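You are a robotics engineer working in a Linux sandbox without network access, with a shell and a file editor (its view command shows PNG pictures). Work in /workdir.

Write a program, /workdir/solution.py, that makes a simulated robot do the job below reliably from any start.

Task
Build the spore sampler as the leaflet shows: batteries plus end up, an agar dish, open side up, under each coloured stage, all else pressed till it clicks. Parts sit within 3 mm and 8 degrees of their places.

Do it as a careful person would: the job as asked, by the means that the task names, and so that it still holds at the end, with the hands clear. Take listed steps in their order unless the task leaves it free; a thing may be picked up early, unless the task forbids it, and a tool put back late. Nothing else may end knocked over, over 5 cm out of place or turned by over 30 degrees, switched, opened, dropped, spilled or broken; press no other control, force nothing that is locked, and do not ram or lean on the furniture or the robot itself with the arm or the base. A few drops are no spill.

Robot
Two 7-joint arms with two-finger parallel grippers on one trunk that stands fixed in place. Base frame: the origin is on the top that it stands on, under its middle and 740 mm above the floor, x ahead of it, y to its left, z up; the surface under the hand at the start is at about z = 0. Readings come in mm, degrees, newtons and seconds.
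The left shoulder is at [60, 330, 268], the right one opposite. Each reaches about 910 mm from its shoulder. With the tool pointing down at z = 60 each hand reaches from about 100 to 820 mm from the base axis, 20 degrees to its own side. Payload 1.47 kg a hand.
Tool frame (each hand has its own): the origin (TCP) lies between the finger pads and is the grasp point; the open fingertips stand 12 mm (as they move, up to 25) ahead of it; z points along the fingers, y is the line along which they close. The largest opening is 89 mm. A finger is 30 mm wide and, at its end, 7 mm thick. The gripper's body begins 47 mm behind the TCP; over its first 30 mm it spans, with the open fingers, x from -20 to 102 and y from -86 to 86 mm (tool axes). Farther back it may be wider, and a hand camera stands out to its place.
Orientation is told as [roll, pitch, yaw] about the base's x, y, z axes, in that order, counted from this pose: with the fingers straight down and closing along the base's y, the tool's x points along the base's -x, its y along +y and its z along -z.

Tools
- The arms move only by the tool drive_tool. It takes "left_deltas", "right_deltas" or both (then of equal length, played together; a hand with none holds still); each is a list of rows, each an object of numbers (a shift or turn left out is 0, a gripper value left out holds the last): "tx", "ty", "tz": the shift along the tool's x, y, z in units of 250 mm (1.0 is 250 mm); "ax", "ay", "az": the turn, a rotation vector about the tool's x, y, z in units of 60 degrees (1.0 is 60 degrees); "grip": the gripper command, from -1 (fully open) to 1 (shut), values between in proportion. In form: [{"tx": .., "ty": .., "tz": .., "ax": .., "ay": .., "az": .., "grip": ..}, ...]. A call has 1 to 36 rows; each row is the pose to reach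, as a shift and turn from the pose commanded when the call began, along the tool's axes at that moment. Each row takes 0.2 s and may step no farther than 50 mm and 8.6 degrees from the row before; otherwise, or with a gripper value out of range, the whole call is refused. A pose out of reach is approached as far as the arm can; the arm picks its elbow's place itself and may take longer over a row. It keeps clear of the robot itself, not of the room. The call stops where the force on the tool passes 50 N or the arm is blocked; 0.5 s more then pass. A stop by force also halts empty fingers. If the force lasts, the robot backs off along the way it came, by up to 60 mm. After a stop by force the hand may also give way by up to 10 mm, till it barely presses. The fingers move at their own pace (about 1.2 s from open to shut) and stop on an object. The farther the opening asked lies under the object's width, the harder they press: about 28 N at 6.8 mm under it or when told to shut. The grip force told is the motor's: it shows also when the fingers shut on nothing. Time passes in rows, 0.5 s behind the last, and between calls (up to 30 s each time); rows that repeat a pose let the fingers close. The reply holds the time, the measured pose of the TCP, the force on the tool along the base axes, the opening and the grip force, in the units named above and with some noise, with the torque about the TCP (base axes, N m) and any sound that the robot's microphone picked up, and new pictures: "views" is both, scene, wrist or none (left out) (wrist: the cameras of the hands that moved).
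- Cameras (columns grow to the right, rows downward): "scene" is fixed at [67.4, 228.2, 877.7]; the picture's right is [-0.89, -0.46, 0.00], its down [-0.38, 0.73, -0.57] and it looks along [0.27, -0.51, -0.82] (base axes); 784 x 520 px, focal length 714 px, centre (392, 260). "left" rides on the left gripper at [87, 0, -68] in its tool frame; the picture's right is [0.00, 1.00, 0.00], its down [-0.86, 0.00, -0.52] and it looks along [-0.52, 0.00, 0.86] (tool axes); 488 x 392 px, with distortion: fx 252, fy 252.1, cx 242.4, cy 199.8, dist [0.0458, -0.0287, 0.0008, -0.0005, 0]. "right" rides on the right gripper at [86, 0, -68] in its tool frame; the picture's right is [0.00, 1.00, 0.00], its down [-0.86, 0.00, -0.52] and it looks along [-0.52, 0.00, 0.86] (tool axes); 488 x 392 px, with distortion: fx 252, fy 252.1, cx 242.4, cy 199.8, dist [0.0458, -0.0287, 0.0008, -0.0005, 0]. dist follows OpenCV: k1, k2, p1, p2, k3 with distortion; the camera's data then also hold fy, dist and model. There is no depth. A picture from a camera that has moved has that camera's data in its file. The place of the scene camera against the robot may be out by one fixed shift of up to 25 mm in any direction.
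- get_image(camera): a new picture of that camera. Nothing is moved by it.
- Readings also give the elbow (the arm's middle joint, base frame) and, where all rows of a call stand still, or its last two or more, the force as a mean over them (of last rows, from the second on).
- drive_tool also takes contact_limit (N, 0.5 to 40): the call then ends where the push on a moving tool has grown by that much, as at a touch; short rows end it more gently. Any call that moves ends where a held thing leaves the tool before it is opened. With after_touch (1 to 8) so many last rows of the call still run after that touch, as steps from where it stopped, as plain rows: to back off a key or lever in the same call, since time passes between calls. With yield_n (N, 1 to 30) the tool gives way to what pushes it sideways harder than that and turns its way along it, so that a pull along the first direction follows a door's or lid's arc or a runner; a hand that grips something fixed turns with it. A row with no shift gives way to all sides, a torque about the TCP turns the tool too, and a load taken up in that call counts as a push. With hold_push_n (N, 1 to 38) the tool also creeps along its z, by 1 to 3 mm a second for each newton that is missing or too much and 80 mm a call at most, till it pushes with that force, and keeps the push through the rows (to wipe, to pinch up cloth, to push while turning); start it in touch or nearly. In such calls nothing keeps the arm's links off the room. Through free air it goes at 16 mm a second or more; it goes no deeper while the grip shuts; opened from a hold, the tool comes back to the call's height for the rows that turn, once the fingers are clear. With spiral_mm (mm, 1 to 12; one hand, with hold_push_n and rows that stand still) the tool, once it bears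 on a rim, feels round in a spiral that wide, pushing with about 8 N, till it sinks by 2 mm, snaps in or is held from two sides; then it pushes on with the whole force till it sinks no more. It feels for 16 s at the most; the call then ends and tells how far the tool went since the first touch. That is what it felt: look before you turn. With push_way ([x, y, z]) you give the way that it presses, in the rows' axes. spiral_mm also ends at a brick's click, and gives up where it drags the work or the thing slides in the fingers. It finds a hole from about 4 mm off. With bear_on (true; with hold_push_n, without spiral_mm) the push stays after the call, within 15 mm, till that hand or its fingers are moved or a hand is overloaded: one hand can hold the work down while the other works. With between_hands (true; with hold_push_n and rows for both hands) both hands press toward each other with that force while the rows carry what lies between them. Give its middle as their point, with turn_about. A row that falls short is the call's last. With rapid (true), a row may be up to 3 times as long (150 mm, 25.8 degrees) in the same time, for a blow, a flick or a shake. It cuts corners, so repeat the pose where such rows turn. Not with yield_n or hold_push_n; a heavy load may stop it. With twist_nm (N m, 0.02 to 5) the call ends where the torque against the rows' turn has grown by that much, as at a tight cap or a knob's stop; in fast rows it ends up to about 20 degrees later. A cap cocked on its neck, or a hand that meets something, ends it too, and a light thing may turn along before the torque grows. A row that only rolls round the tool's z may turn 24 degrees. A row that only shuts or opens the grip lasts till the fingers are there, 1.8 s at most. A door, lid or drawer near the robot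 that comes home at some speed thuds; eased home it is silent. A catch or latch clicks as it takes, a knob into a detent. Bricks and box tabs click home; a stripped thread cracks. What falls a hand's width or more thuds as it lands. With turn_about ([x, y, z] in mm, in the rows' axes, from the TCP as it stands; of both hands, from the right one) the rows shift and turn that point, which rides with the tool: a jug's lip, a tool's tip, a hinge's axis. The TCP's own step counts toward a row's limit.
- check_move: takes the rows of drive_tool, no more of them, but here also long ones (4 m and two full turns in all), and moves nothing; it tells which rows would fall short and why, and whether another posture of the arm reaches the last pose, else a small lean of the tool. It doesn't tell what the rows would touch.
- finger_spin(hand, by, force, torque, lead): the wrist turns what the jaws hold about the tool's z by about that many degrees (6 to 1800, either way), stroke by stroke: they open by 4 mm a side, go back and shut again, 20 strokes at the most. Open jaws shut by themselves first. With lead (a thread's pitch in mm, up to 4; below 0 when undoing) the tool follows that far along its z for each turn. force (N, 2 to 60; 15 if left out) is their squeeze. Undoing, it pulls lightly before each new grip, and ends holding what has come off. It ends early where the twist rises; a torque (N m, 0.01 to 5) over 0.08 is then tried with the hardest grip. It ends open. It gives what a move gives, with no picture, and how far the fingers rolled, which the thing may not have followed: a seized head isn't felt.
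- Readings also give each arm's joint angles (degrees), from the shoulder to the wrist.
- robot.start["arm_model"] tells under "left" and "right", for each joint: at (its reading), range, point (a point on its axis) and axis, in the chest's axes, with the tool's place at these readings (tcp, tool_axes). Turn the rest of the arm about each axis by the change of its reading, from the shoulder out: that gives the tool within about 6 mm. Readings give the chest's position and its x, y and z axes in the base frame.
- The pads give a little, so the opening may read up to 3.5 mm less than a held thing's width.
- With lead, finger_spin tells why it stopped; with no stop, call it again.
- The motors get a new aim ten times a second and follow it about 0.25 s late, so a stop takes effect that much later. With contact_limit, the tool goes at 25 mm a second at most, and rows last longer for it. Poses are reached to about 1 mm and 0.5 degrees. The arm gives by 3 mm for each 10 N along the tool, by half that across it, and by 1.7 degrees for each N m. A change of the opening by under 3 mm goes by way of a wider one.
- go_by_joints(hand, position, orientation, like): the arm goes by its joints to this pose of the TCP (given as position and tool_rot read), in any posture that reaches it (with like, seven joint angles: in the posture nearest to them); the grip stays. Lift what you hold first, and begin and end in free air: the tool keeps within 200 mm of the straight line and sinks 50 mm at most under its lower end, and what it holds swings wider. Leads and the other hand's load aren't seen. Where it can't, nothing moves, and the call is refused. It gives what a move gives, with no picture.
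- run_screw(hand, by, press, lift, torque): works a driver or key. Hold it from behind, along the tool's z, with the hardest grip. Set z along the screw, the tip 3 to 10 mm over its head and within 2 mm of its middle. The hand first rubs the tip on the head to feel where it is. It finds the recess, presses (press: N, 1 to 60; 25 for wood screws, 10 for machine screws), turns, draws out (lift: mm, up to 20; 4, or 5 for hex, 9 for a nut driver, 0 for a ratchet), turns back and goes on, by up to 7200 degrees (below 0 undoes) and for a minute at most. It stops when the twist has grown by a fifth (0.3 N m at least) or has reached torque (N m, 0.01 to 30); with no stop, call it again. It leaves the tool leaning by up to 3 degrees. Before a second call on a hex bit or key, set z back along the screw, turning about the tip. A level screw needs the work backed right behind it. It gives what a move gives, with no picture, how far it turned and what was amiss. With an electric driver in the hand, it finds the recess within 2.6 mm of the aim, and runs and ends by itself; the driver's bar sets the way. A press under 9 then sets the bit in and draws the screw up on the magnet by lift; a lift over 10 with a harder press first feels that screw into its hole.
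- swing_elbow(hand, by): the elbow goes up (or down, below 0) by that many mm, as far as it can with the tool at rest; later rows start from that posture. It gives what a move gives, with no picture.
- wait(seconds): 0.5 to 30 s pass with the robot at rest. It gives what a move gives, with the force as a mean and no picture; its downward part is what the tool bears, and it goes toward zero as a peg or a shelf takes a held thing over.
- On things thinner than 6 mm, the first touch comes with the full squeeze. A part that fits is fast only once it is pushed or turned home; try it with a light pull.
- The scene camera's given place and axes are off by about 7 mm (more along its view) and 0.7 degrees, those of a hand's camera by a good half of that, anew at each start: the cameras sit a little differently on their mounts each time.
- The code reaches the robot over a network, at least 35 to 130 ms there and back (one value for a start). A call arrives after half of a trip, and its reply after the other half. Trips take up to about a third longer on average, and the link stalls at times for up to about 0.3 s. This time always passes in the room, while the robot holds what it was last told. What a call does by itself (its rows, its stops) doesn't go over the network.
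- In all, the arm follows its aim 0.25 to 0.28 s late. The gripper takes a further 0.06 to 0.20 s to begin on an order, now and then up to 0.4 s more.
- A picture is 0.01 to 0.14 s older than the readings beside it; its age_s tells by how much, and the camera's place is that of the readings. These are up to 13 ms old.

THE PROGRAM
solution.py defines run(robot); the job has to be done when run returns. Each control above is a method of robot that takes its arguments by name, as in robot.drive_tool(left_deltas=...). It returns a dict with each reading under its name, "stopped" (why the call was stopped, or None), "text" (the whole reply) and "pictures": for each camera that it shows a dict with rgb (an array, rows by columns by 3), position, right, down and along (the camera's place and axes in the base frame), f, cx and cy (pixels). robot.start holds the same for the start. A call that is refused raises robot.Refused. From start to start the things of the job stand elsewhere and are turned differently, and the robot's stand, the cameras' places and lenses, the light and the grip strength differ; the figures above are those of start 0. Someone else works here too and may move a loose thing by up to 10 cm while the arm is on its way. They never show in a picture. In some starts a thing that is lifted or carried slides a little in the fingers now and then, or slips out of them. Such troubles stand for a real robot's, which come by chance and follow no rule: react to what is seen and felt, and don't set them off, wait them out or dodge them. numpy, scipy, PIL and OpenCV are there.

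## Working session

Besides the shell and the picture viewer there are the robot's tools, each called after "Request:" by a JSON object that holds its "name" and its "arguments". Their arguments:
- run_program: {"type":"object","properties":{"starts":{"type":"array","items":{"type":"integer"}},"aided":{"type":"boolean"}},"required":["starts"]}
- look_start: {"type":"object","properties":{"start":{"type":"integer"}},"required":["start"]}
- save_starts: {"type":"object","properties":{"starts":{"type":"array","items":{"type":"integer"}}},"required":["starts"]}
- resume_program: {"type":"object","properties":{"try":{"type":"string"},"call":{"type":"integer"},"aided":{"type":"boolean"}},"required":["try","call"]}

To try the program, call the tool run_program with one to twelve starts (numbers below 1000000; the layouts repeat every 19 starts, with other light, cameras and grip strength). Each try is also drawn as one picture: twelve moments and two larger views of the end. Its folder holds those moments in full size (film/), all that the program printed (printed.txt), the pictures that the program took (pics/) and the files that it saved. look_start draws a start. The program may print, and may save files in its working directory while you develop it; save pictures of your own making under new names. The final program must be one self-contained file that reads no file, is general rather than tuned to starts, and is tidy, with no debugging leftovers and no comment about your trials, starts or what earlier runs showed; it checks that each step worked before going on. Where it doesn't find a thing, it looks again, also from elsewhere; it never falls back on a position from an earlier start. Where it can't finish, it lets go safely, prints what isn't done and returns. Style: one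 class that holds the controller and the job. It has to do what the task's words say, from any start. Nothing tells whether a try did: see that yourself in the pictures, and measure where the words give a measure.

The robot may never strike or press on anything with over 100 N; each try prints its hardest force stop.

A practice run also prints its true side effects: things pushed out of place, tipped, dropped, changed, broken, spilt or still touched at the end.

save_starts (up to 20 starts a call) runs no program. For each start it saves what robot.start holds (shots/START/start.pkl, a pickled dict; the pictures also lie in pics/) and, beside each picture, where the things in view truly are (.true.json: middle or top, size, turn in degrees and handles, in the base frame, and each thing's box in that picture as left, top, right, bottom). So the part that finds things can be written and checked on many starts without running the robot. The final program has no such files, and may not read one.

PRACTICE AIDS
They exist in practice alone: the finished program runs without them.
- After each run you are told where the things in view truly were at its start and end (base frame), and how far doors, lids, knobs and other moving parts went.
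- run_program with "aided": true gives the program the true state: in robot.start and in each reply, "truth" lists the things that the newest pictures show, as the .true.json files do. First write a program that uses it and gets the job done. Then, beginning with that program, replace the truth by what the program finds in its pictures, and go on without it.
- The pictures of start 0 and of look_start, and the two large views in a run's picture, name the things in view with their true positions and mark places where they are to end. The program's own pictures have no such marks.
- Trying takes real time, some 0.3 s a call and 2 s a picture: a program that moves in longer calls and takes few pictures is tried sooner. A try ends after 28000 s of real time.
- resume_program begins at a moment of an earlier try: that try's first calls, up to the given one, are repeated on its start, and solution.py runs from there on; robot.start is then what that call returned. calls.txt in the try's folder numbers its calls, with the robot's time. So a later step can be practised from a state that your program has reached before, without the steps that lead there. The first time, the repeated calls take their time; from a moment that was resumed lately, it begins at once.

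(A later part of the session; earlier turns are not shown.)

```bash
cd /workdir && cat src/30_vision.py src/35_find.py
```

```text
    # ------------------------------------------------------------------ pictures
    def view_of(self, hand, picture):
        """A picture freed of distortion, with the state of the hand that took it."""
        lens = np.array([[picture["f"], 0, picture["cx"]],
                         [0, picture.get("fy", picture["f"]), picture["cy"]], [0, 0, 1]], float)
        rgb = np.asarray(picture["rgb"], np.uint8)
        maps = cv2.initUndistortRectifyMap(lens, np.array(picture.get("dist", [0] * 5), float),
                                           None, lens, rgb.shape[1::-1], cv2.CV_32FC1)
        u, _, v = np.linalg.svd(np.array([picture[k] for k in ("right", "down", "along")], float).T)
        held = self.held[hand] and self.in_room(hand)
        return Record(rgb=cv2.remap(rgb, *maps, cv2.INTER_CUBIC, borderMode=cv2.BORDER_REPLICATE),
                      lens=lens, place=np.array(picture["position"], float), axes=u @ v, hand=hand,
                      tool=self.pose(hand), opening=self.opening(hand), held=held, layers={})

    def snap(self, hand):
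        return self.view_of(hand, self.listen(self.robot.get_image(camera=hand))["pictures"][hand])

    def camera(self, view):
        mount = self.mount[view.hand]
        return view.place + view.axes @ mount[:3], view.axes @ spin(mount[3:])

    def project(self, view, points):
        """Pixels and depths of points."""
        eye, axes = self.camera(view)
        p = (points - eye) @ (view.lens @ axes.T).T
        return p[..., :2] / np.maximum(p[..., 2:], 1), p[..., 2]

    def layer(self, view, name):
        """A map of the picture: where it is free of the hand, its edges, or one colour."""
        if name not in view.layers:
            make = dict(free=self.free_map, edges=self.edge_map, contours=self.contours).get(name)
            view.layers[name] = make(view) if make else self.colour_map(view, name)
        return view.layers[name]

    def free_map(self, view):
        free = np.zeros(view.rgb.shape[:2], np.uint8)
        free[7:-7, 7:-7] = 1
        position, axes = view.tool
        lumps = [position + box @ axes.T for box in finger_boxes(view.opening)]
        if view.held:
            lumps.append(view.held.place + view.held.shape.hull @ view.held.axes.T)
        for lump in lumps:
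            hull = cv2.convexHull(self.project(view, lump)[0].clip(-3000, 3000).astype(np.int32))
            cv2.fillConvexPoly(free, hull, 0)
            cv2.polylines(free, [hull], True, 0, 8 if self.mount[view.hand].any() else 36)
        return free

    @staticmethod
    def edge_map(view):
        """Each pixel's edge direction at twice its angle, longer for a clearer edge."""
        image = cv2.GaussianBlur(np.sqrt(view.rgb.astype(np.float32) + 10) * 20, None, 0.7)
        gx, gy = (cv2.Sobel(image, -1, i, 1 - i, scale=0.125) for i in (1, 0))
        xx, yy, xy = (cv2.transform(p, np.ones((1, 3))) for p in (gx * gx, gy * gy, gx * gy))
        return cv2.GaussianBlur(np.dstack([xx - yy, 2 * xy]) / (xx + yy + 30)[..., None], None, 0.7)

    def contours(self, view):
        """The pixels on sharp edges, and for each a pixel farther along its edge."""
        image = cv2.GaussianBlur((np.sqrt(view.rgb + 10.0) * 15.5).astype(np.uint8), None, 0.7)
        rows, columns = np.nonzero(cv2.Canny(image, 12, 24, L2gradient=True) & self.layer(view, "free"))
        across = np.arctan2(*self.layer(view, "edges")[rows, columns, ::-1].T) / 2
        pixels = np.c_[columns, rows, np.ones(len(rows))]
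        return np.stack([pixels, pixels + np.c_[-np.sin(across), np.cos(across), 0 * across]])

    def colour_map(self, view, name):
        if name == "busy":
            return (np.linalg.norm(self.layer(view, "edges"), axis=2) > 0.4).astype(np.uint8)
        if name.startswith("near "):
            return cv2.dilate(self.layer(view, name[5:]), np.ones((11, 11)))
        if "hsv" not in view.layers:
            view.layers["hsv"] = cv2.split(cv2.cvtColor(view.rgb, cv2.COLOR_RGB2HSV_FULL))
        hue, saturation, value = view.layers["hsv"]
        middle_hue, tolerance, *limits = COLOURS[name]
        near = np.abs((np.arange(256) * 360 / 256 - middle_hue + 180) % 360 - 180) <= tolerance
        least_s, most_s, least_v, most_v = (int(255 * limit) for limit in limits)
        return (near[hue] & (saturation >= least_s) & (saturation <= most_s)
                & (value >= least_v) & (value <= most_v)).astype(np.uint8)

    @staticmethod
    def pick(image, pixels):
        """The map's values at these pixels; those of its border for pixels beyond it."""
        at = (pixels + 0.5).astype(int)
        return image[at[..., 1].clip(0, image.shape[0] - 1), at[..., 0].clip(0, image.shape[1] - 1)]

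    # ------------------------------------------------------------------ edge fitting
    def in_sight(self, view, thing, points, grazing, screens=None):
        """Which points of a thing, given in its own axes, neither it nor a screen hides."""
        rays = unit((self.camera(view)[0] - thing.place) @ thing.axes - points)
        steps = np.array([1.5, 3, 5, 8, 12, 17, 23, 30, 40, 55])
        depth = thing.shape.distance(points[:, None] + rays[:, None] * steps[:, None])
        seen = (depth > np.minimum(grazing * steps, 1) - 0.4).all(1)
        if screens is not None and len(screens):
            probes = points[seen, None] + rays[seen, None] * np.arange(4, 200, 14)[:, None]
            seen[seen] = gaps(thing.place + probes @ thing.axes.T, screens).min(1) > 0
        return seen

    def edges_seen(self, view, thing, screens=None):
        """The edges that a thing shows in a view: points, pixels and normals in the picture."""
        eye = (self.camera(view)[0] - thing.place) @ thing.axes
        rims = [thing.shape.edges[:0]]
        for (r0, z0), (r1, z1) in thing.shape.walls:
            cosine = (r0 + (r1 - r0) / (z1 - z0) * (eye[2] - z0)) / (np.hypot(*eye[:2]) + 1e-9)
            for side in (-1, 1) if abs(cosine) < 0.95 else ():
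                a = np.arctan2(eye[1], eye[0]) + side * np.arccos(cosine)
                out = np.array([np.cos(a), np.sin(a), 0])
                rims.append(stroke(r0 * out + z0 * UP, r1 * out + z1 * UP))
        edges = np.vstack([thing.shape.edges, *rims])
        grazing = np.where(np.arange(len(edges)) < len(thing.shape.edges), 0.06, 0)[:, None]
        edges = edges[self.in_sight(view, thing, edges[:, :3], grazing, screens)]
        points = thing.place + edges[:, :3] @ thing.axes.T
        pixels, depth = self.project(view, points)
        ahead = self.project(view, points + edges[:, 3:] @ thing.axes.T)[0] - pixels
        good = (np.linalg.norm(ahead, axis=1) * depth > 0.35 * view.lens[0, 0]) & (depth > 20)
        return points[good], pixels[good], unit(ahead[good, ::-1] * (1, -1))

    @staticmethod
    def edge_offsets(view, pixels, normals, reach):
        """How far along its normal the clearest near edge lies from each pixel, and its weight."""
        steps = np.arange(-reach - 1.5, reach + 1.6, 0.5)
        across = pixels[:, None] + steps[:, None] * normals[:, None]
        strip = sum(cv2.remap(view.rgb, (across + side * normals[:, None, ::-1] * (1, -1))
                              .astype(np.float32), None, cv2.INTER_CUBIC).astype(np.float32)
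                    for side in (-1, 0, 1)) / 3
        slope = np.sqrt(((strip[:, 2:] - strip[:, :-2]) ** 2).mean(2))
        before, here, after = slope[:, :-2], slope[:, 1:-1], slope[:, 2:]
        merit = (here >= before) * (here > after) * np.sqrt(here)
        merit *= np.exp(-(steps[2:-2] / reach) ** 2)
        at = np.arange(len(pixels)), merit.argmax(1)
        bend = np.minimum(before[at] - 2 * here[at] + after[at], -1e-6)
        offsets = steps[2:-2][at[1]] + np.clip(0.25 * (before[at] - after[at]) / bend, -0.3, 0.3)
        return offsets, (merit[at] > 0) * np.clip(here[at] / 8 - 0.3, 0, 1)

    def fit(self, thing, views, slack, reaches=(4, 3, 2, 1.5), frame=np.eye(3), calibrate=False):
        """A copy of the thing, moved till its edges lie on those of the pictures.

        slack tells how far it may be off along and about the frame's axes. With
        calibrate, the mount of the camera that took the views is fitted as well.
        """
        thing = Record(**vars(thing))
        screens = self.screens(thing)
        stiffness = 1 / np.r_[slack, [6, 6, 6, 1, 1, 1] if calibrate else []].clip(1e-3) ** 2
        moved = np.r_[np.zeros(6), self.mount[views[0].hand] if calibrate else []]
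        for reach in reaches:
            rows, offsets, weights = [np.zeros((0, len(moved)))], [[]], [[]]
            pivot = middle(thing)
            for view in views:
                points, pixels, normals = self.edges_seen(view, thing, screens)
                usable = self.usable(view, thing, pixels)
                if not usable.any():
                    continue
                points, pixels, normals = points[usable], pixels[usable], normals[usable]
                eye, axes = self.camera(view)
                pull = np.c_[normals, -(normals * pixels).sum(1)] @ view.lens @ axes.T
                pull /= ((points - eye) @ axes[:, 2])[:, None]
                columns = [pull @ frame, np.radians(np.cross(points - pivot, pull)) @ frame]
                if calibrate:
                    columns += [-pull @ axes, -np.radians(np.cross(points - eye, pull)) @ axes]
                offset, weight = self.edge_offsets(view, pixels, normals, reach)
                rows, offsets, weights = rows + [np.hstack(columns)], offsets + [offset], weights + [weight]
            rows, offsets, weights = np.vstack(rows), np.hstack(offsets), np.hstack(weights)
            step, misses = np.zeros(len(moved)), 0.3 * offsets
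            for _ in range(4):
                weighted = rows.T * weights / (1 + (3.5 * misses / reach) ** 2)
                step = np.linalg.solve(weighted @ rows + np.diag(stiffness),
                                       weighted @ offsets - stiffness * moved)
                misses = offsets - rows @ step
            moved += step
            twist = spin(frame @ step[3:6])
            thing.place = pivot + frame @ step[:3] + twist @ (thing.place - pivot)
            thing.axes = twist @ thing.axes
            if calibrate:
                self.mount[views[0].hand] = moved[6:].copy()
        thing.match = (weights * (np.abs(misses) < 0.7)).sum() / max(len(misses), 20)
        return thing

    def usable(self, view, thing, pixels):
        """Which of a thing's pixels lie in the picture, and not behind the hand."""
        if thing.hand == view.hand:
            return ((pixels > 7) & (pixels < np.array(view.rgb.shape[1::-1]) - 8)).all(-1)
        return self.pick(self.layer(view, "free"), pixels) > 0

    # ------------------------------------------------------------------ finding things
    def screens(self, thing):
        """The blocks of the other things near one, which may hide it."""
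        near = [blocks_of(other) for other in [self.base, *self.parts]
                if other and other.tag is not thing.tag and not thing.hand
                and np.linalg.norm((other.place - thing.place)[:2]) < 150]
        return grown(np.vstack(near), -1) if near else None

    def overhead(self, views, colour, level):
        """Maps of one level: the share of the views that show the colour there, and their count."""
        total = 0
        for view in views:
            eye, axes = self.camera(view)
            cells = np.c_[CELL * np.eye(3)[:, :2], np.r_[MAP_CORNER, level] - eye]
            free = self.layer(view, "free")
            both = cv2.warpPerspective(
                np.dstack([self.layer(view, colour) & free, free]), view.lens @ axes.T @ cells,
                MAP_SIZE, flags=cv2.WARP_INVERSE_MAP | cv2.INTER_NEAREST)
            near = cv2.circle(np.zeros(both.shape[:2], np.uint8), cell_of(eye), int(RANGE / CELL), 1, -1)
            total = total + both * near[..., None]
        shown, count = cv2.split(total.astype(np.float32))
        return shown / (count + 0.3), count

    def votes(self, views, level, distance):
        """A map of one level: how much edge lies at this distance round each spot, facing it."""
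        total = np.zeros(MAP_SIZE[::-1], np.float32)
        for view in views:
            eye, axes = self.camera(view)
            rays = self.layer(view, "contours") @ np.linalg.inv(view.lens).T @ axes.T
            here, ahead = rays[..., :2] * (level - eye[2]) / np.minimum(rays[..., 2:], -1e-3)
            near = np.hypot(*here.T) < RANGE
            here, along = here[near] + eye[:2], (ahead - here)[near]
            for side in (-distance, distance):
                at = np.array(cell_of(here + unit(along[:, ::-1]) * (side, -side)))
                inside = ((at >= 0) & (at < np.c_[list(MAP_SIZE)])).all(0)
                np.add.at(total, tuple(at[::-1, inside]), np.hypot(*along[inside].T).clip(0, 2.5))
        return cv2.GaussianBlur(total, None, 0.9)

    def spots(self, views, colour, level, radii):
        """The likeliest places of an outline of these half sizes, with this colour within."""
        share, seen = self.overhead(views, colour, level)
        votes = {radius: self.votes(views, level, radius) for radius in radii}
        merit = np.sqrt(votes[radii[0]] * votes[radii[1]]) / (seen + 1.5)
        merit -= cv2.GaussianBlur(merit, None, 4)
        merit *= 0.1 + cv2.GaussianBlur(share, None, 0.5 * min(radii) / CELL)
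        peaks = (merit == cv2.dilate(merit, np.ones((9, 9)))) & (merit > 0)
        return MAP_SPOTS[peaks][np.argsort(-merit[peaks])[:200]]

    @staticmethod
    def clear_of(spots, level, blocks):
        return spots[gaps(np.c_[spots, np.full(len(spots), level)], blocks) > 3]

    def best_views(self, views, point, count):
        """The nearest views that show the point."""
        seen = [(self.project(view, point), view) for view in views]
        seen = [(depth * (1 + (np.linalg.norm(pixel - view.lens[:2, 2]) / 260) ** 4), i)
                for i, ((pixel, depth), view) in enumerate(seen)
                if depth > 50 and self.pick(self.layer(view, "free"), pixel)]
        return [views[i] for _, i in sorted(seen)[:count]]

    def likeness(self, thing, views, shifts=np.zeros((1, 3))):
        """How well the pictures show the thing's edges and colours, for each shift of it."""
        sums = np.zeros((4, len(shifts)))
        screens = self.screens(thing)
        for view in views:
            points, _, normals = self.edges_seen(view, thing, screens)
            doubled = np.c_[normals[:, 0] ** 2 - normals[:, 1] ** 2, 2 * normals.prod(1)]
            at = self.project(view, points + shifts[:, None])[0]
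            usable = self.usable(view, thing, at)
            agreement = (self.pick(self.layer(view, "edges"), at) * doubled).sum(-1)
            sums[:2] += (agreement * usable).sum(1), usable.sum(1)
            for colour, points in thing.shape.paint.items():
                points = points[self.in_sight(view, thing, points, 0.15, screens)]
                at = self.project(view, thing.place + points @ thing.axes.T + shifts[:, None])[0]
                usable = self.usable(view, thing, at)
                sums[2:] += (self.pick(self.layer(view, colour), at) * usable).sum(1), usable.sum(1)
        likeness = sums[0] / (sums[1] + 10) * (sums[2] + 2) / (sums[3] + 4)
        return likeness, likeness * np.sqrt(sums[1]) * (1 if thing.axes[2, 2] > 0.7 else 0.87)

    @staticmethod
    def stances(shape):
        """The ways that a thing may be turned where it rests: the usual ones, then the others."""
        def ways(lean, step, axis=(0, 1, 0), end=360):
            return list(turn(UP, np.arange(0, end, step)) @ turn(axis, lean))

        if shape is BASE:
            return [ways(0, 4)]
        if not shape.radius:
            return [ways(0, 9, end=180) + ways(14, 12) + ways(10, 12, (1, 0, 0)),
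                    ways(90, 9, end=180) + ways(90, 9, (1, 0, 0), 180)]
        return [ways(0, 360) + ways(180, 360) + ways(18, 60),
                ways(90, 15) + ways(123, 20) * (shape is SHAPES["cone"]),
                ways(38, 30) + ways(62, 24) + ways(155, 45)]

    def search(self, shape, spot, views, floor, effort):
        """The best account of the pictures by a thing of this shape near the spot."""
        views = self.best_views(views, np.r_[spot[:2], floor + shape.height / 2], 1 if shape is BASE else 4)
        shifts = patch(*[np.arange(-12, 13, 3)] * 2, 0)
        slack = [9, 9, 15, 0, 0, 5] if shape is BASE else [4, 4, 3, 8, 8, 8]
        best = None
        for stances in self.stances(shape)[:effort] if views else ():
            guesses = []
            for axes in stances:
                place = spot[:2] - axes[:2, 2] * shape.height / 2
                guess = thing_at(shape, np.r_[place, floor - (shape.hull @ axes[2]).min()], axes)
                evidence = self.likeness(guess, views, shifts)[1]
                guess.place += shifts[evidence.argmax()]
                guesses.append((evidence.max(), guess))
            for _, guess in sorted(guesses, key=lambda pair: -pair[0])[:3]:
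                found = self.judged(self.fit(guess, views, slack, (5, 3, 2, 1.5)), views)
                best = found if not best or found.evidence > best.evidence else best
            if best.likeness > SURE:
                break
        return best

    def judged(self, thing, views):
        thing.likeness, thing.evidence = (score[0] for score in self.likeness(thing, views))
        return thing

    def ground(self, point):
        """The height of what a loose thing at this point would rest on."""
        under = [blocks_of(thing)[0] for thing in (self.board, self.base) if thing]
        return max([row[6] for row in under if gaps(np.r_[point[:2], row[6]], row[None]) <= 0.01] + [0])

    def taken(self, shape):
        """Where a missing part of this shape can't be."""
        known = [part for part in self.parts if not part.seated or part.shape is shape]
        return np.vstack([self.fixtures, *map(blocks_of, known)])

    def find_base(self, views):
        """The base, sought by its steel ring."""
        colour, level, *radii = BASE.sign
        for spot in self.clear_of(self.spots(views, colour, level + 7, radii), 5, self.fixtures)[:12]:
            base = self.search(BASE, spot, views, 0, 1)
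            if base and base.likeness > 0.5:
                return base
        return None

    def find_fixtures(self, views):
        """Map the board with its block, the leaflet behind it and the cloths."""
        wood = self.overhead(views, "wood", 9)[0]
        inner, outer = (cv2.blur(wood, (int(340 / CELL) + k, int(634 / CELL) + k)) for k in (0, 10))
        at = np.unravel_index((inner - 0.9 * outer).argmax(), wood.shape)
        self.board = self.fit(thing_at(BOARD, np.r_[MAP_SPOTS[at], 0], np.eye(3)), views,
                              [20, 20, 0, 0, 0, 3], (12, 8, 4, 2))
        place, axes = self.board.place, self.board.axes
        leaflet = thing_at(LEAFLET, place + axes @ (173.5, 0, 8), axes @ turn((0, 1, 0), 30.6))
        shifts = patch(np.arange(-6, 19, 3), np.arange(-150, 151, 3), 0)
        leaflet.place += shifts[self.likeness(leaflet, views, shifts)[1].argmax()]
        leaflet = self.fit(leaflet, views, [5, 5, 0, 0, 0, 3], (8, 5, 3, 2))
        yaw = np.degrees(np.arctan2(-leaflet.axes[0, 1], leaflet.axes[1, 1]))
        x, y, _ = leaflet.place + turn(UP, yaw) @ (-3, 0, 0)
        self.fixtures = np.vstack([
            *[block(*row) for row in STAND], block(x + 90, y, 90, 210, 2, 0, 268, yaw, 0.59),
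            block(*(place + axes @ (-98, -10, 0))[:2], 19, 19, 0, 0, 26)])
        cloth = cv2.blur(self.overhead(views, "dyed", 25)[0], (5, 5)) > 0.45
        depth = cv2.distanceTransform(cloth.astype(np.uint8), cv2.DIST_L2, 3) * CELL
        cores = (depth > 42) & (gaps(np.dstack([MAP_SPOTS, depth * 0 + 25]), self.fixtures) > 0)
        cores[np.arange(len(cores)) % 5 > 0] = cores[:, np.arange(cores.shape[1]) % 5 > 0] = False
        self.cloths = np.vstack([self.fixtures[:0], *[
            block(*spot, 0, 0, r - 4, 0, 55) for spot, r in zip(MAP_SPOTS[cores], depth[cores])]])

    def missing(self):
        """How many parts of each kind are at no known place."""
        known = self.parts + [part for part in self.held.values() if part]
        return COUNTS - Counter(kind for kind in SHAPES for part in known if part.shape is SHAPES[kind])

    def leads(self, kind, views, effort):
        """Spots where a missing part of this kind may be, each with the height that it would rest at."""
        shape, count = SHAPES[kind], self.missing()[kind] + effort
        colour, level, *radii = shape.sign
        lying = next(iter(shape.paint)), shape.radius or radii[0], (shape.radius or radii[1], shape.height / 2)
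        taken, deck = self.taken(shape), self.base.place[2] + BASE.height
        leads = [] if self.seat is None else [(self.seat, self.seat[2])]
        for colour, level, radii in [(colour, level, radii), lying][:effort]:
            spots = self.spots(views, colour, level + 4.5, radii)
            spots = self.clear_of(spots, 10, np.vstack([taken, blocks_of(self.base)]))
            leads += [(spot, self.ground(spot)) for spot in spots[:count]]
            if self.seat is not None:
                spots = self.clear_of(self.spots(views, colour, deck + level, radii), deck + 5, taken)
                leads += [(spot, deck) for spot in spots[:count] if self.ground(spot) > deck - 1]
        return leads

    def find_parts(self, views):
        """Add the missing parts, as far as the pictures show them."""
        for effort in 1, 3:
            for kind, wanted in self.missing().items():
                shape, found = SHAPES[kind], []
                for spot, floor in self.leads(kind, views, effort):
                    if sum(part.likeness > SURE + 0.1 * (effort > 1) for part in found) < wanted:
                        found += filter(None, [self.search(shape, spot, views, floor, effort)])
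                for part in sorted(found, key=lambda part: -part.likeness):
                    sure = part.likeness > SURE and part.match > SURE and tilt(part) < 25
                    likely = effort > 1 and min(part.likeness, part.match) > 0.3 and not any(
                        other.shape is shape and np.linalg.norm(middle(other) - middle(part)) < 15
                        for other in self.phantoms)
                    if kind in self.missing() and (sure or likely) and gaps(middle(part), self.taken(shape)) > 3:
                        self.parts.append(self.settled(part))

    def settled(self, part):
        """The part, set level on the ground if it is nearly so."""
        ground, rims = self.ground(part.place), part.place + part.shape.hull @ part.axes.T
        astride = len({self.ground(point) for point in rims[::max(1, len(rims) // 30)]}) > 1
        if tilt(part) < (4 if astride else 12) and abs(part.place[2] - ground) < 5:
            return changed(part, place=np.r_[middle(part)[:2], ground], axes=turn(UP, heading(part.axes[:, 0])))
        if part.shape.radius:
            return changed(part, axes=turn(UP, heading(part.axes[:, 2])) @ turn((0, 1, 0), tilt(part)))
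        return part

    def forget(self, part):
        self.parts = [other for other in self.parts if other.tag is not part.tag]

    def remember(self, part):
        self.forget(part)
        self.parts.append(part)
```

```bash
cd /workdir && cat src/40_plan.py src/50_look.py
```

```text
    # ------------------------------------------------------------------ planning
    def in_room(self, hand, pose=None):
        """The part in a hand, as it lies in the room with the tool at this pose."""
        position, axes = pose or self.pose(hand)
        part = self.held[hand]
        return changed(part, place=position + axes @ part.place, axes=axes @ part.axes)

    def body(self, hand, q, openings, load=None):
        """Balls that enclose the forearm, the hand and its load, for rows of joint angles."""
        points, _, axes = self.forward(hand, q)
        balls = np.vstack([hand_balls(opening) for opening in openings])
        if load:
            hull = load.place + load.shape.hull[::max(1, len(load.shape.hull) // 40)] @ load.axes.T
            balls = np.vstack([balls, np.c_[hull, np.zeros(len(hull))]])
        forearm = np.linspace(points[:, 3], points[:, 5], 5, axis=1)
        centres = points[:, 7:] + balls[:, :3] @ axes.transpose(0, 2, 1)
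        return np.hstack([centres, forearm]), np.r_[balls[:, 3], [55] * 5]

    def surroundings(self, without=None):
        """All that a hand must keep off; loose parts with a margin."""
        things = [thing for thing in [self.base, *self.parts]
                  if thing and not (without and thing.tag is without.tag)]
        return np.vstack([self.fixtures, *[
            grown(blocks_of(thing), 0 if thing.seated or thing is self.base else 2) for thing in things]])

    @staticmethod
    def room_for(centres, radii, blocks):
        """The gap between each ball and the nearest block, up to 40."""
        flat = centres.reshape(-1, 3)
        low, high = flat.min(0), flat.max(0)
        size = np.hypot(blocks[:, 2], blocks[:, 3]) + blocks[:, 4] + blocks[:, 8] * blocks[:, 6] + 95
        near = (np.abs(blocks[:, :2] - (low + high)[:2] / 2) < (high - low)[:2] / 2 + size[:, None]).all(1)
        return np.minimum(gaps(centres, blocks[near]) - radii, 40)

    def ways(self, hand, hold, target, openings, least=0.5):
        """The tool poses at which a part held so lies as the target does, the best first."""
        turns = np.arange(0, 360, 15 if target.shape.radius else 180)
        axes = target.axes @ turn(UP, turns) @ hold.axes.T
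        positions = target.place - axes @ hold.place
        good = axes[:, 2, 2] < 0
        if not good.any():
            return []
        positions, axes = positions[good], axes[good]
        q, limits = self.inverse(hand, np.vstack([positions, positions + HOVER * UP]), np.vstack([axes, axes]))
        q, limits = q[:len(axes)], limits.reshape(2, -1).min(0)
        centres, radii = self.body(hand, q, openings)
        room = self.room_for(centres, radii, self.surroundings(target))
        floor = np.minimum(self.room_for(centres, radii, blocks_of(self.board)), centres[..., 2] - radii)
        cloth = self.room_for(centres, radii, self.cloths).min(1)
        tight = room - np.where(radii > 10, 3, 0)
        cost = ((4 / (np.maximum(tight, 0) + 2) ** 2).sum(1) + np.maximum(6 - cloth, 0) * 0.5
                + np.maximum(25 - limits, 0) / 5 + angle(axes[:, :, 2], -UP) / 10
                + np.abs(q[:, 6] - self.joints(hand)[6]) / 200)
        good = (limits > 4) & (tight.min(1) > least) & (floor.min(1) > least + 0.5)
        return [Record(cost=cost[i], position=positions[i], axes=axes[i])
                for i in np.argsort(cost) if good[i]]

    @staticmethod
    def holds(part):
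        """The ways to have a part between the fingers, in the tool's axes."""
        shape = part.shape
        for rank, (width, low, high) in enumerate(shape.grips):
            for lean, aside in [(0, 0), *[(sign * a, b) for a, b in LEANS for sign in (1, -1)]]:
                tool = tool_axes(0 if rank else 90, lean)
                sine, cosine = np.abs(tool[2, ::2])
                depth = 4 * sine ** 4
                level = low + (15 - aside) * sine + depth * cosine
                if level > high - 4:
                    continue
                touch = np.array([-aside * np.sign(tool[2, 0]), 0, fingertip(width) - depth])
                cost = 4 * rank + abs(lean) / 10 + max(0, 8 + level - high)
                yield changed(part, place=touch - tool.T @ (level * UP), axes=tool.T, width=width, cost=cost)
                if tilt(part) > 100 and width > 1.9 * shape.radius:
                    axes = tool.T @ turn((1, 0, 0), 180)
                    yield changed(part, place=touch - axes @ ((high - level) * UP), axes=axes,
                                  width=width, cost=cost)

    def plan_grip(self, part, targets, hands=HANDS):
        """The best way to grip a part so that it can be put at one of the targets."""
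        best = None
        for hold in sorted(self.holds(part), key=lambda hold: hold.cost):
            for hand in hands:
                cost = hold.cost + 2 * (hand != self.active)
                for spare in (12, 7) if not best or cost < best.cost else ():
                    picks = [way for way in self.ways(hand, hold, part, (hold.width, hold.width + spare))
                             if not self.refused(hand, way)]
                    if picks:
                        break
                else:
                    continue
                cost += picks[0].cost + 3 * (spare < 12)
                for target in targets if not best or cost < best.cost else ():
                    puts = self.ways(hand, hold, target, (hold.width, hold.width + RELEASE))
                    if puts and (not best or cost + puts[0].cost < best.cost):
                        best = Record(cost=cost + puts[0].cost, hand=hand, hold=hold, target=target,
                                      opening=hold.width + spare, way=picks[0], put=puts[0])
                    if puts:
                        break
        return best

    def refused(self, hand, way):
        """Whether the arm has failed to reach much the same pose before."""
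        return any(hand == other and np.linalg.norm(way.position - position) < 15
                   and np.linalg.norm(turn_between(way.axes, axes)) < 25
                   for other, position, axes in self.failures)

    def is_free(self, hand, position, axes):
        """Whether the arm can stand at this pose, well clear of everything."""
        q, limits = self.inverse(hand, position, axes)
        centres, radii = self.body(hand, q, [self.opening(hand)], self.held[hand])
        return (limits[0] > 2 and (centres[..., 2] - radii).min() > CRUISE - 8
                and self.room_for(centres, radii, self.surroundings()).min() > 20)

    def path_is_clear(self, hand, stops):
        """Whether the hand keeps clear while its joints go straight through these stops."""
        q = np.vstack([np.linspace(a, b, 2 + int((np.abs(b - a) / (2, 2, 3, 3, 6, 6, 12)).max()))
                       for a, b in zip(stops, stops[1:])])
        centres, radii = self.body(hand, q, [self.opening(hand)], self.held[hand])
        other = self.body(OTHER[hand], self.joints(OTHER[hand])[None], [FULL_OPENING])[0][0, -9:]
        blocks = np.vstack([self.surroundings(), *[block(x, y, 0, 0, 70, z - 70, z + 70) for x, y, z in other]])
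        room = np.minimum(self.room_for(centres, radii, blocks), centres[..., 2] - radii - CRUISE + 15).min(1)
        return room.min() >= min(15, min(room[0], room[-1]) - 1) and room.min() > 5

    def exit_from(self, hand, pose, level, inward):
        """Stops that lead from a pose up to a level: straight up, or up and toward the shoulder."""
        point, axes = pose
        high = np.r_[point[:2], max(point[2], level)]
        if not inward:
            return [(high, axes)]
        out = (point - self.arms[hand].shoulder) * (1, 1, 0)
        return [(np.minimum(high, point + 30 * UP), axes), (high - out + 400 * unit(out), axes)]

    def travel(self, hand, position, axes):
        """Bring the tool to a pose in free air: up, across and down. Tells whether it got there."""
        start = self.aim[hand]
        for leave, arrive, level in product((False, True), (False, True), range(100, 440, 40)):
            stops = (self.exit_from(hand, start, level, leave)
                     + self.exit_from(hand, (position, axes), level, arrive)[::-1])
            q, limits = self.inverse(hand, *zip(*stops))
            if level <= start[0][2]:
                q[0], limits[0] = self.joints(hand), 9
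            if limits.min() > 1 and self.path_is_clear(hand, q):
                break
        else:
            return False
        if level > start[0][2] and self.drive(hand, stops[0][0]):
            return False
        if any(self.go(hand, *stop, angles) for stop, angles in zip(stops[1:], q[1:])):
            return False
        return level <= position[2] or not self.drive(hand, position)

    # ------------------------------------------------------------------ looking round
    def park(self, hand):
        return self.travel(hand, np.array([220.0, SIDE[hand] * 740, 380]), tool_axes(SIDE[hand] * 160))

    def use(self, hand):
        """Make way for this hand: the other one goes to its own side."""
        if self.active != hand:
            self.park(OTHER[hand])
            self.active = hand

    def look(self, hand, point, stands):
        """A list of one picture of the point, from the first stand (yaw, pitch, distance) in reach."""
        for yaw, pitch, distance in stands:
            axes = tool_axes(yaw, pitch)
            position = point - axes @ (CAMERA_PLACE + distance * CAMERA_AXIS)
            if self.is_free(hand, position, axes) and self.travel(hand, position, axes):
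                return [self.snap(hand)]
        return []

    def look_round(self, hand, point, distance, count):
        """Pictures of a point from several sides."""
        self.use(hand)
        bearing = heading(point - self.arms[hand].shoulder)
        views = []
        for yaw, pitch in sorted(ROUND[:count], reverse=bool(self.joints(hand)[6] < 0)):
            views += self.look(hand, point, [(bearing + 180 + yaw, pitch + lean, distance + more)
                                             for more in (0, 60, 120) for lean in (0, 20, -15, 35)])
        return views

    def scan(self, hand, offset=0):
        """Pictures of this hand's side of the table, from above."""
        self.use(hand)
        ys = np.arange(500, -101, -200) if hand == "left" else np.arange(-700, -299, 200)
        stands = [(SIDE[hand] * yaw, CAMERA_PITCH, 350) for yaw in (0, -20, 20, 45)]
        return [view for x, row in ((230, ys), (470, ys[::-1])) for y in row
                for view in self.look(hand, np.array([x - offset / 2, y + offset, 0]), stands)]

    def survey(self):
        """Find the base, calibrate the cameras on it, and map the table."""
        for hand in HANDS:
            self.drive(hand, np.r_[self.pose(hand)[0][:2], 360])
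        views = []
        for offset in 0, 100, -60:
            views += self.scan("left", offset) + self.scan("right", offset)
            self.base = self.find_base(views)
            if self.base:
                break
        else:
            return False
        self.find_fixtures(views)
        for hand in HANDS[::-1]:
            views += self.look_round(hand, self.base.place + 46 * UP, 200, 6)
            own = [view for view in views if view.hand == hand]
            self.base = self.fit(self.base, own, [20, 20, 3, 0.1, 0.1, 10],
                                 (14, 10, 8, 6, 4, 3, 2, 1.5, 1.5), calibrate=True)
        for view in views:
            view.layers = {}
        self.find_fixtures(views)
        self.find_parts(views)
        return True

    def shown(self, thing, view):
        """How many points of a thing's edges the picture should show."""
        return self.usable(view, thing, self.edges_seen(view, thing, self.screens(thing))[1]).sum()

    def gone(self, part, views):
        """Whether the pictures show the place of a part, and no such part there."""
        views = [view for view in self.best_views(views, middle(part), 2)
                 if np.linalg.norm(self.camera(view)[0] - part.place) < 420 and self.shown(part, view) > 30]
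        shifts = patch(*[np.arange(-3, 3.1, 1.5)] * 2, 0)
        return bool(views) and max(self.likeness(part, [view], shifts)[0].max() for view in views) < 0.15

    def take_stock(self, views):
        """Strike off the parts that have left their places, and find the missing ones."""
        self.parts = [part for part in self.parts if part.seated or not self.gone(part, views)]
        known = len(self.parts)
        self.find_parts(views)
        return self.parts[known:]

    def seek(self, point):
        """Look round a point for the missing parts, and over the whole table if they aren't there."""
        point = np.r_[point[:2], 20]
        near = [hand for hand in HANDS if np.linalg.norm(point - self.arms[hand].shoulder) < 680]
        hand = self.active if self.active in near else HANDS[int(point[1] < 0)]
        for part in self.take_stock(self.look_round(hand, point, 240, 4)):
            part.inspected = np.linalg.norm(part.place - point) < 80
        for offset in 0, 100:
            if self.missing():
                self.take_stock(self.scan(self.active, offset) + self.scan(OTHER[self.active], offset))

    def lose(self, part):
        self.forget(part)
        self.seek(middle(part))

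    # ------------------------------------------------------------------ close looks
    def sight(self, thing, view, slack):
        """The thing where one picture shows it, not far from where it was."""
        return self.judged(self.fit(thing, [view], slack, (7, 5, 3, 2, 1.5)), [view])

    def confirm(self, part, view):
        """The part that the hand is over, unless it or a neighbour has been moved."""
        seen = self.sight(part, view, [4, 4, 0, 0, 0, 4])
        moved = [other for other in self.parts if not other.seated and other.tag is not part.tag
                 and np.linalg.norm(other.place - part.place) < 200 and self.gone(other, [view])]
        if seen.likeness < 0.25:
            self.phantoms.append(part)
            moved.append(part)
        if moved:
            for lost in moved:
                self.forget(lost)
            self.seek(middle(moved[-1]))
            return None
        self.remember(seen)
        return seen if np.linalg.norm(seen.place - part.place) < 4 else None

    def sits(self, hand, part):
        """Whether the part is seen on its seat, from where the hand is or else from all round."""
        for again in False, True:
            views = self.look_round(hand, middle(part), 200, 3) if again else [self.snap(hand)]
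            seen = self.judged(self.fit(part, views, [2, 2, 1.5, 3, 3, 3], (6, 4, 3, 2, 1.5)), views)
            if seen.likeness > 0.15 and np.linalg.norm(seen.place - part.place) < 3 and tilt(seen) < 7:
                return True
        return False

    def sight_held(self, hand, view):
        """Measure how the part lies in the fingers, where it may have slid or turned."""
        position, axes = self.pose(hand)
        part = self.in_room(hand)
        best = self.fit(part, [view], [1.5, 0.5, 0.03, 0.3, 0.3, 0.5], (4, 3, 2, 1.5), axes)
        shifts = patch(np.arange(-15, 15.1, 1.5), 0, np.arange(-6, 15.1, 1.5)) @ axes.T
        pads = position + axes[:, 2] * (fingertip(part.width) - 6)
        guesses = []
        for twist in turn(axes[:, 1], np.arange(-30, 31, 6)):
            guess = changed(part, place=pads + twist @ (part.place - pads), axes=twist @ part.axes)
            evidence = self.likeness(guess, [view], shifts)[1]
            guesses.append((evidence.max(), changed(guess, place=guess.place + shifts[evidence.argmax()])))
        guesses = [part] + [guess for _, guess in sorted(guesses, key=lambda pair: -pair[0])[:4]]
        slid = max((self.fit(guess, [view], [3, 0.7, 3, 1.5, 6, 1.5], (6, 4, 3, 2, 1.5), axes)
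                    for guess in guesses), key=lambda found: found.match)
        apart = np.linalg.norm(slid.place - best.place) / 2 + angle(slid.axes[:, 2], best.axes[:, 2]) / 6
        if apart > 1 and slid.match > 1.15 * best.match:
            best = slid
        self.held[hand] = changed(best, place=(best.place - position) @ axes, axes=axes.T @ best.axes)
        view.held = self.in_room(hand)

    def sight_seat(self, view, target):
        """Measure the base, and the stage under the target. Tells whether the base was there."""
        if self.shown(self.base, view) < 60:
            return True
        base = self.sight(self.base, view, [3, 3, 0.3, 0, 0, 2])
        if base.likeness < 0.35:
            views = self.look_round(view.hand, self.base.place + BASE.height * UP, 300, 3)
            return not self.follow_base(views) and self.travel(view.hand, *view.tool)
        self.move_base(base)
        for stage in self.stack_under(target.place)[-1:]:
            self.remember(self.sight(stage, view, [0.5, 0.5, 0.2, 0, 0, 0]))
        return True

    def follow_base(self, views):
        """Find the base anew, near where it was. Tells whether it has been moved."""
        shifts = patch(*[np.arange(-120, 121, 3)] * 2, 0)
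        guesses = []
        for twist in turn(UP, np.arange(-45, 46, 3)):
            guess = changed(self.base, axes=twist @ self.base.axes)
            evidence = self.likeness(guess, self.best_views(views, guess.place, 2), shifts)[1]
            guesses.append((evidence.max(), changed(guess, place=guess.place + shifts[evidence.argmax()])))
        base = max(guesses, key=lambda pair: pair[0])[1]
        base = self.judged(self.fit(base, views, [4, 4, 2, 0, 0, 3], (7, 5, 3, 2, 1.5)), views)
        moved = np.linalg.norm(base.place - self.base.place) + angle(base.axes[:, 0], self.base.axes[:, 0])
        if base.likeness > 0.35:
            self.move_base(base)
        return base.likeness > 0.35 and moved > 4

    def move_base(self, base):
        """Take the base, and all that is built on it, to be at a new place."""
        twist = base.axes @ self.base.axes.T
        self.parts = [changed(part, place=base.place + twist @ (part.place - self.base.place),
                              axes=twist @ part.axes) if part.seated else part for part in self.parts]
        self.base = base

    def stack_under(self, place):
        """The stages, and the cone, that sit under a place; the topmost last."""
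        return sorted((part for part in self.parts if part.seated and part.shape.tiers
                       and np.linalg.norm((part.place - place)[:2]) < 10), key=lambda part: part.place[2])

    def seat_for(self, part, foot):
        """The part as it is to sit; in the stack, that is on the stage under it."""
        place = self.base.place + self.base.axes @ foot
        for stage in self.stack_under(place)[-1:]:
            place[:2] = stage.place[:2]
        return changed(part, place=place, axes=self.base.axes, seated=True, hand=None)
```

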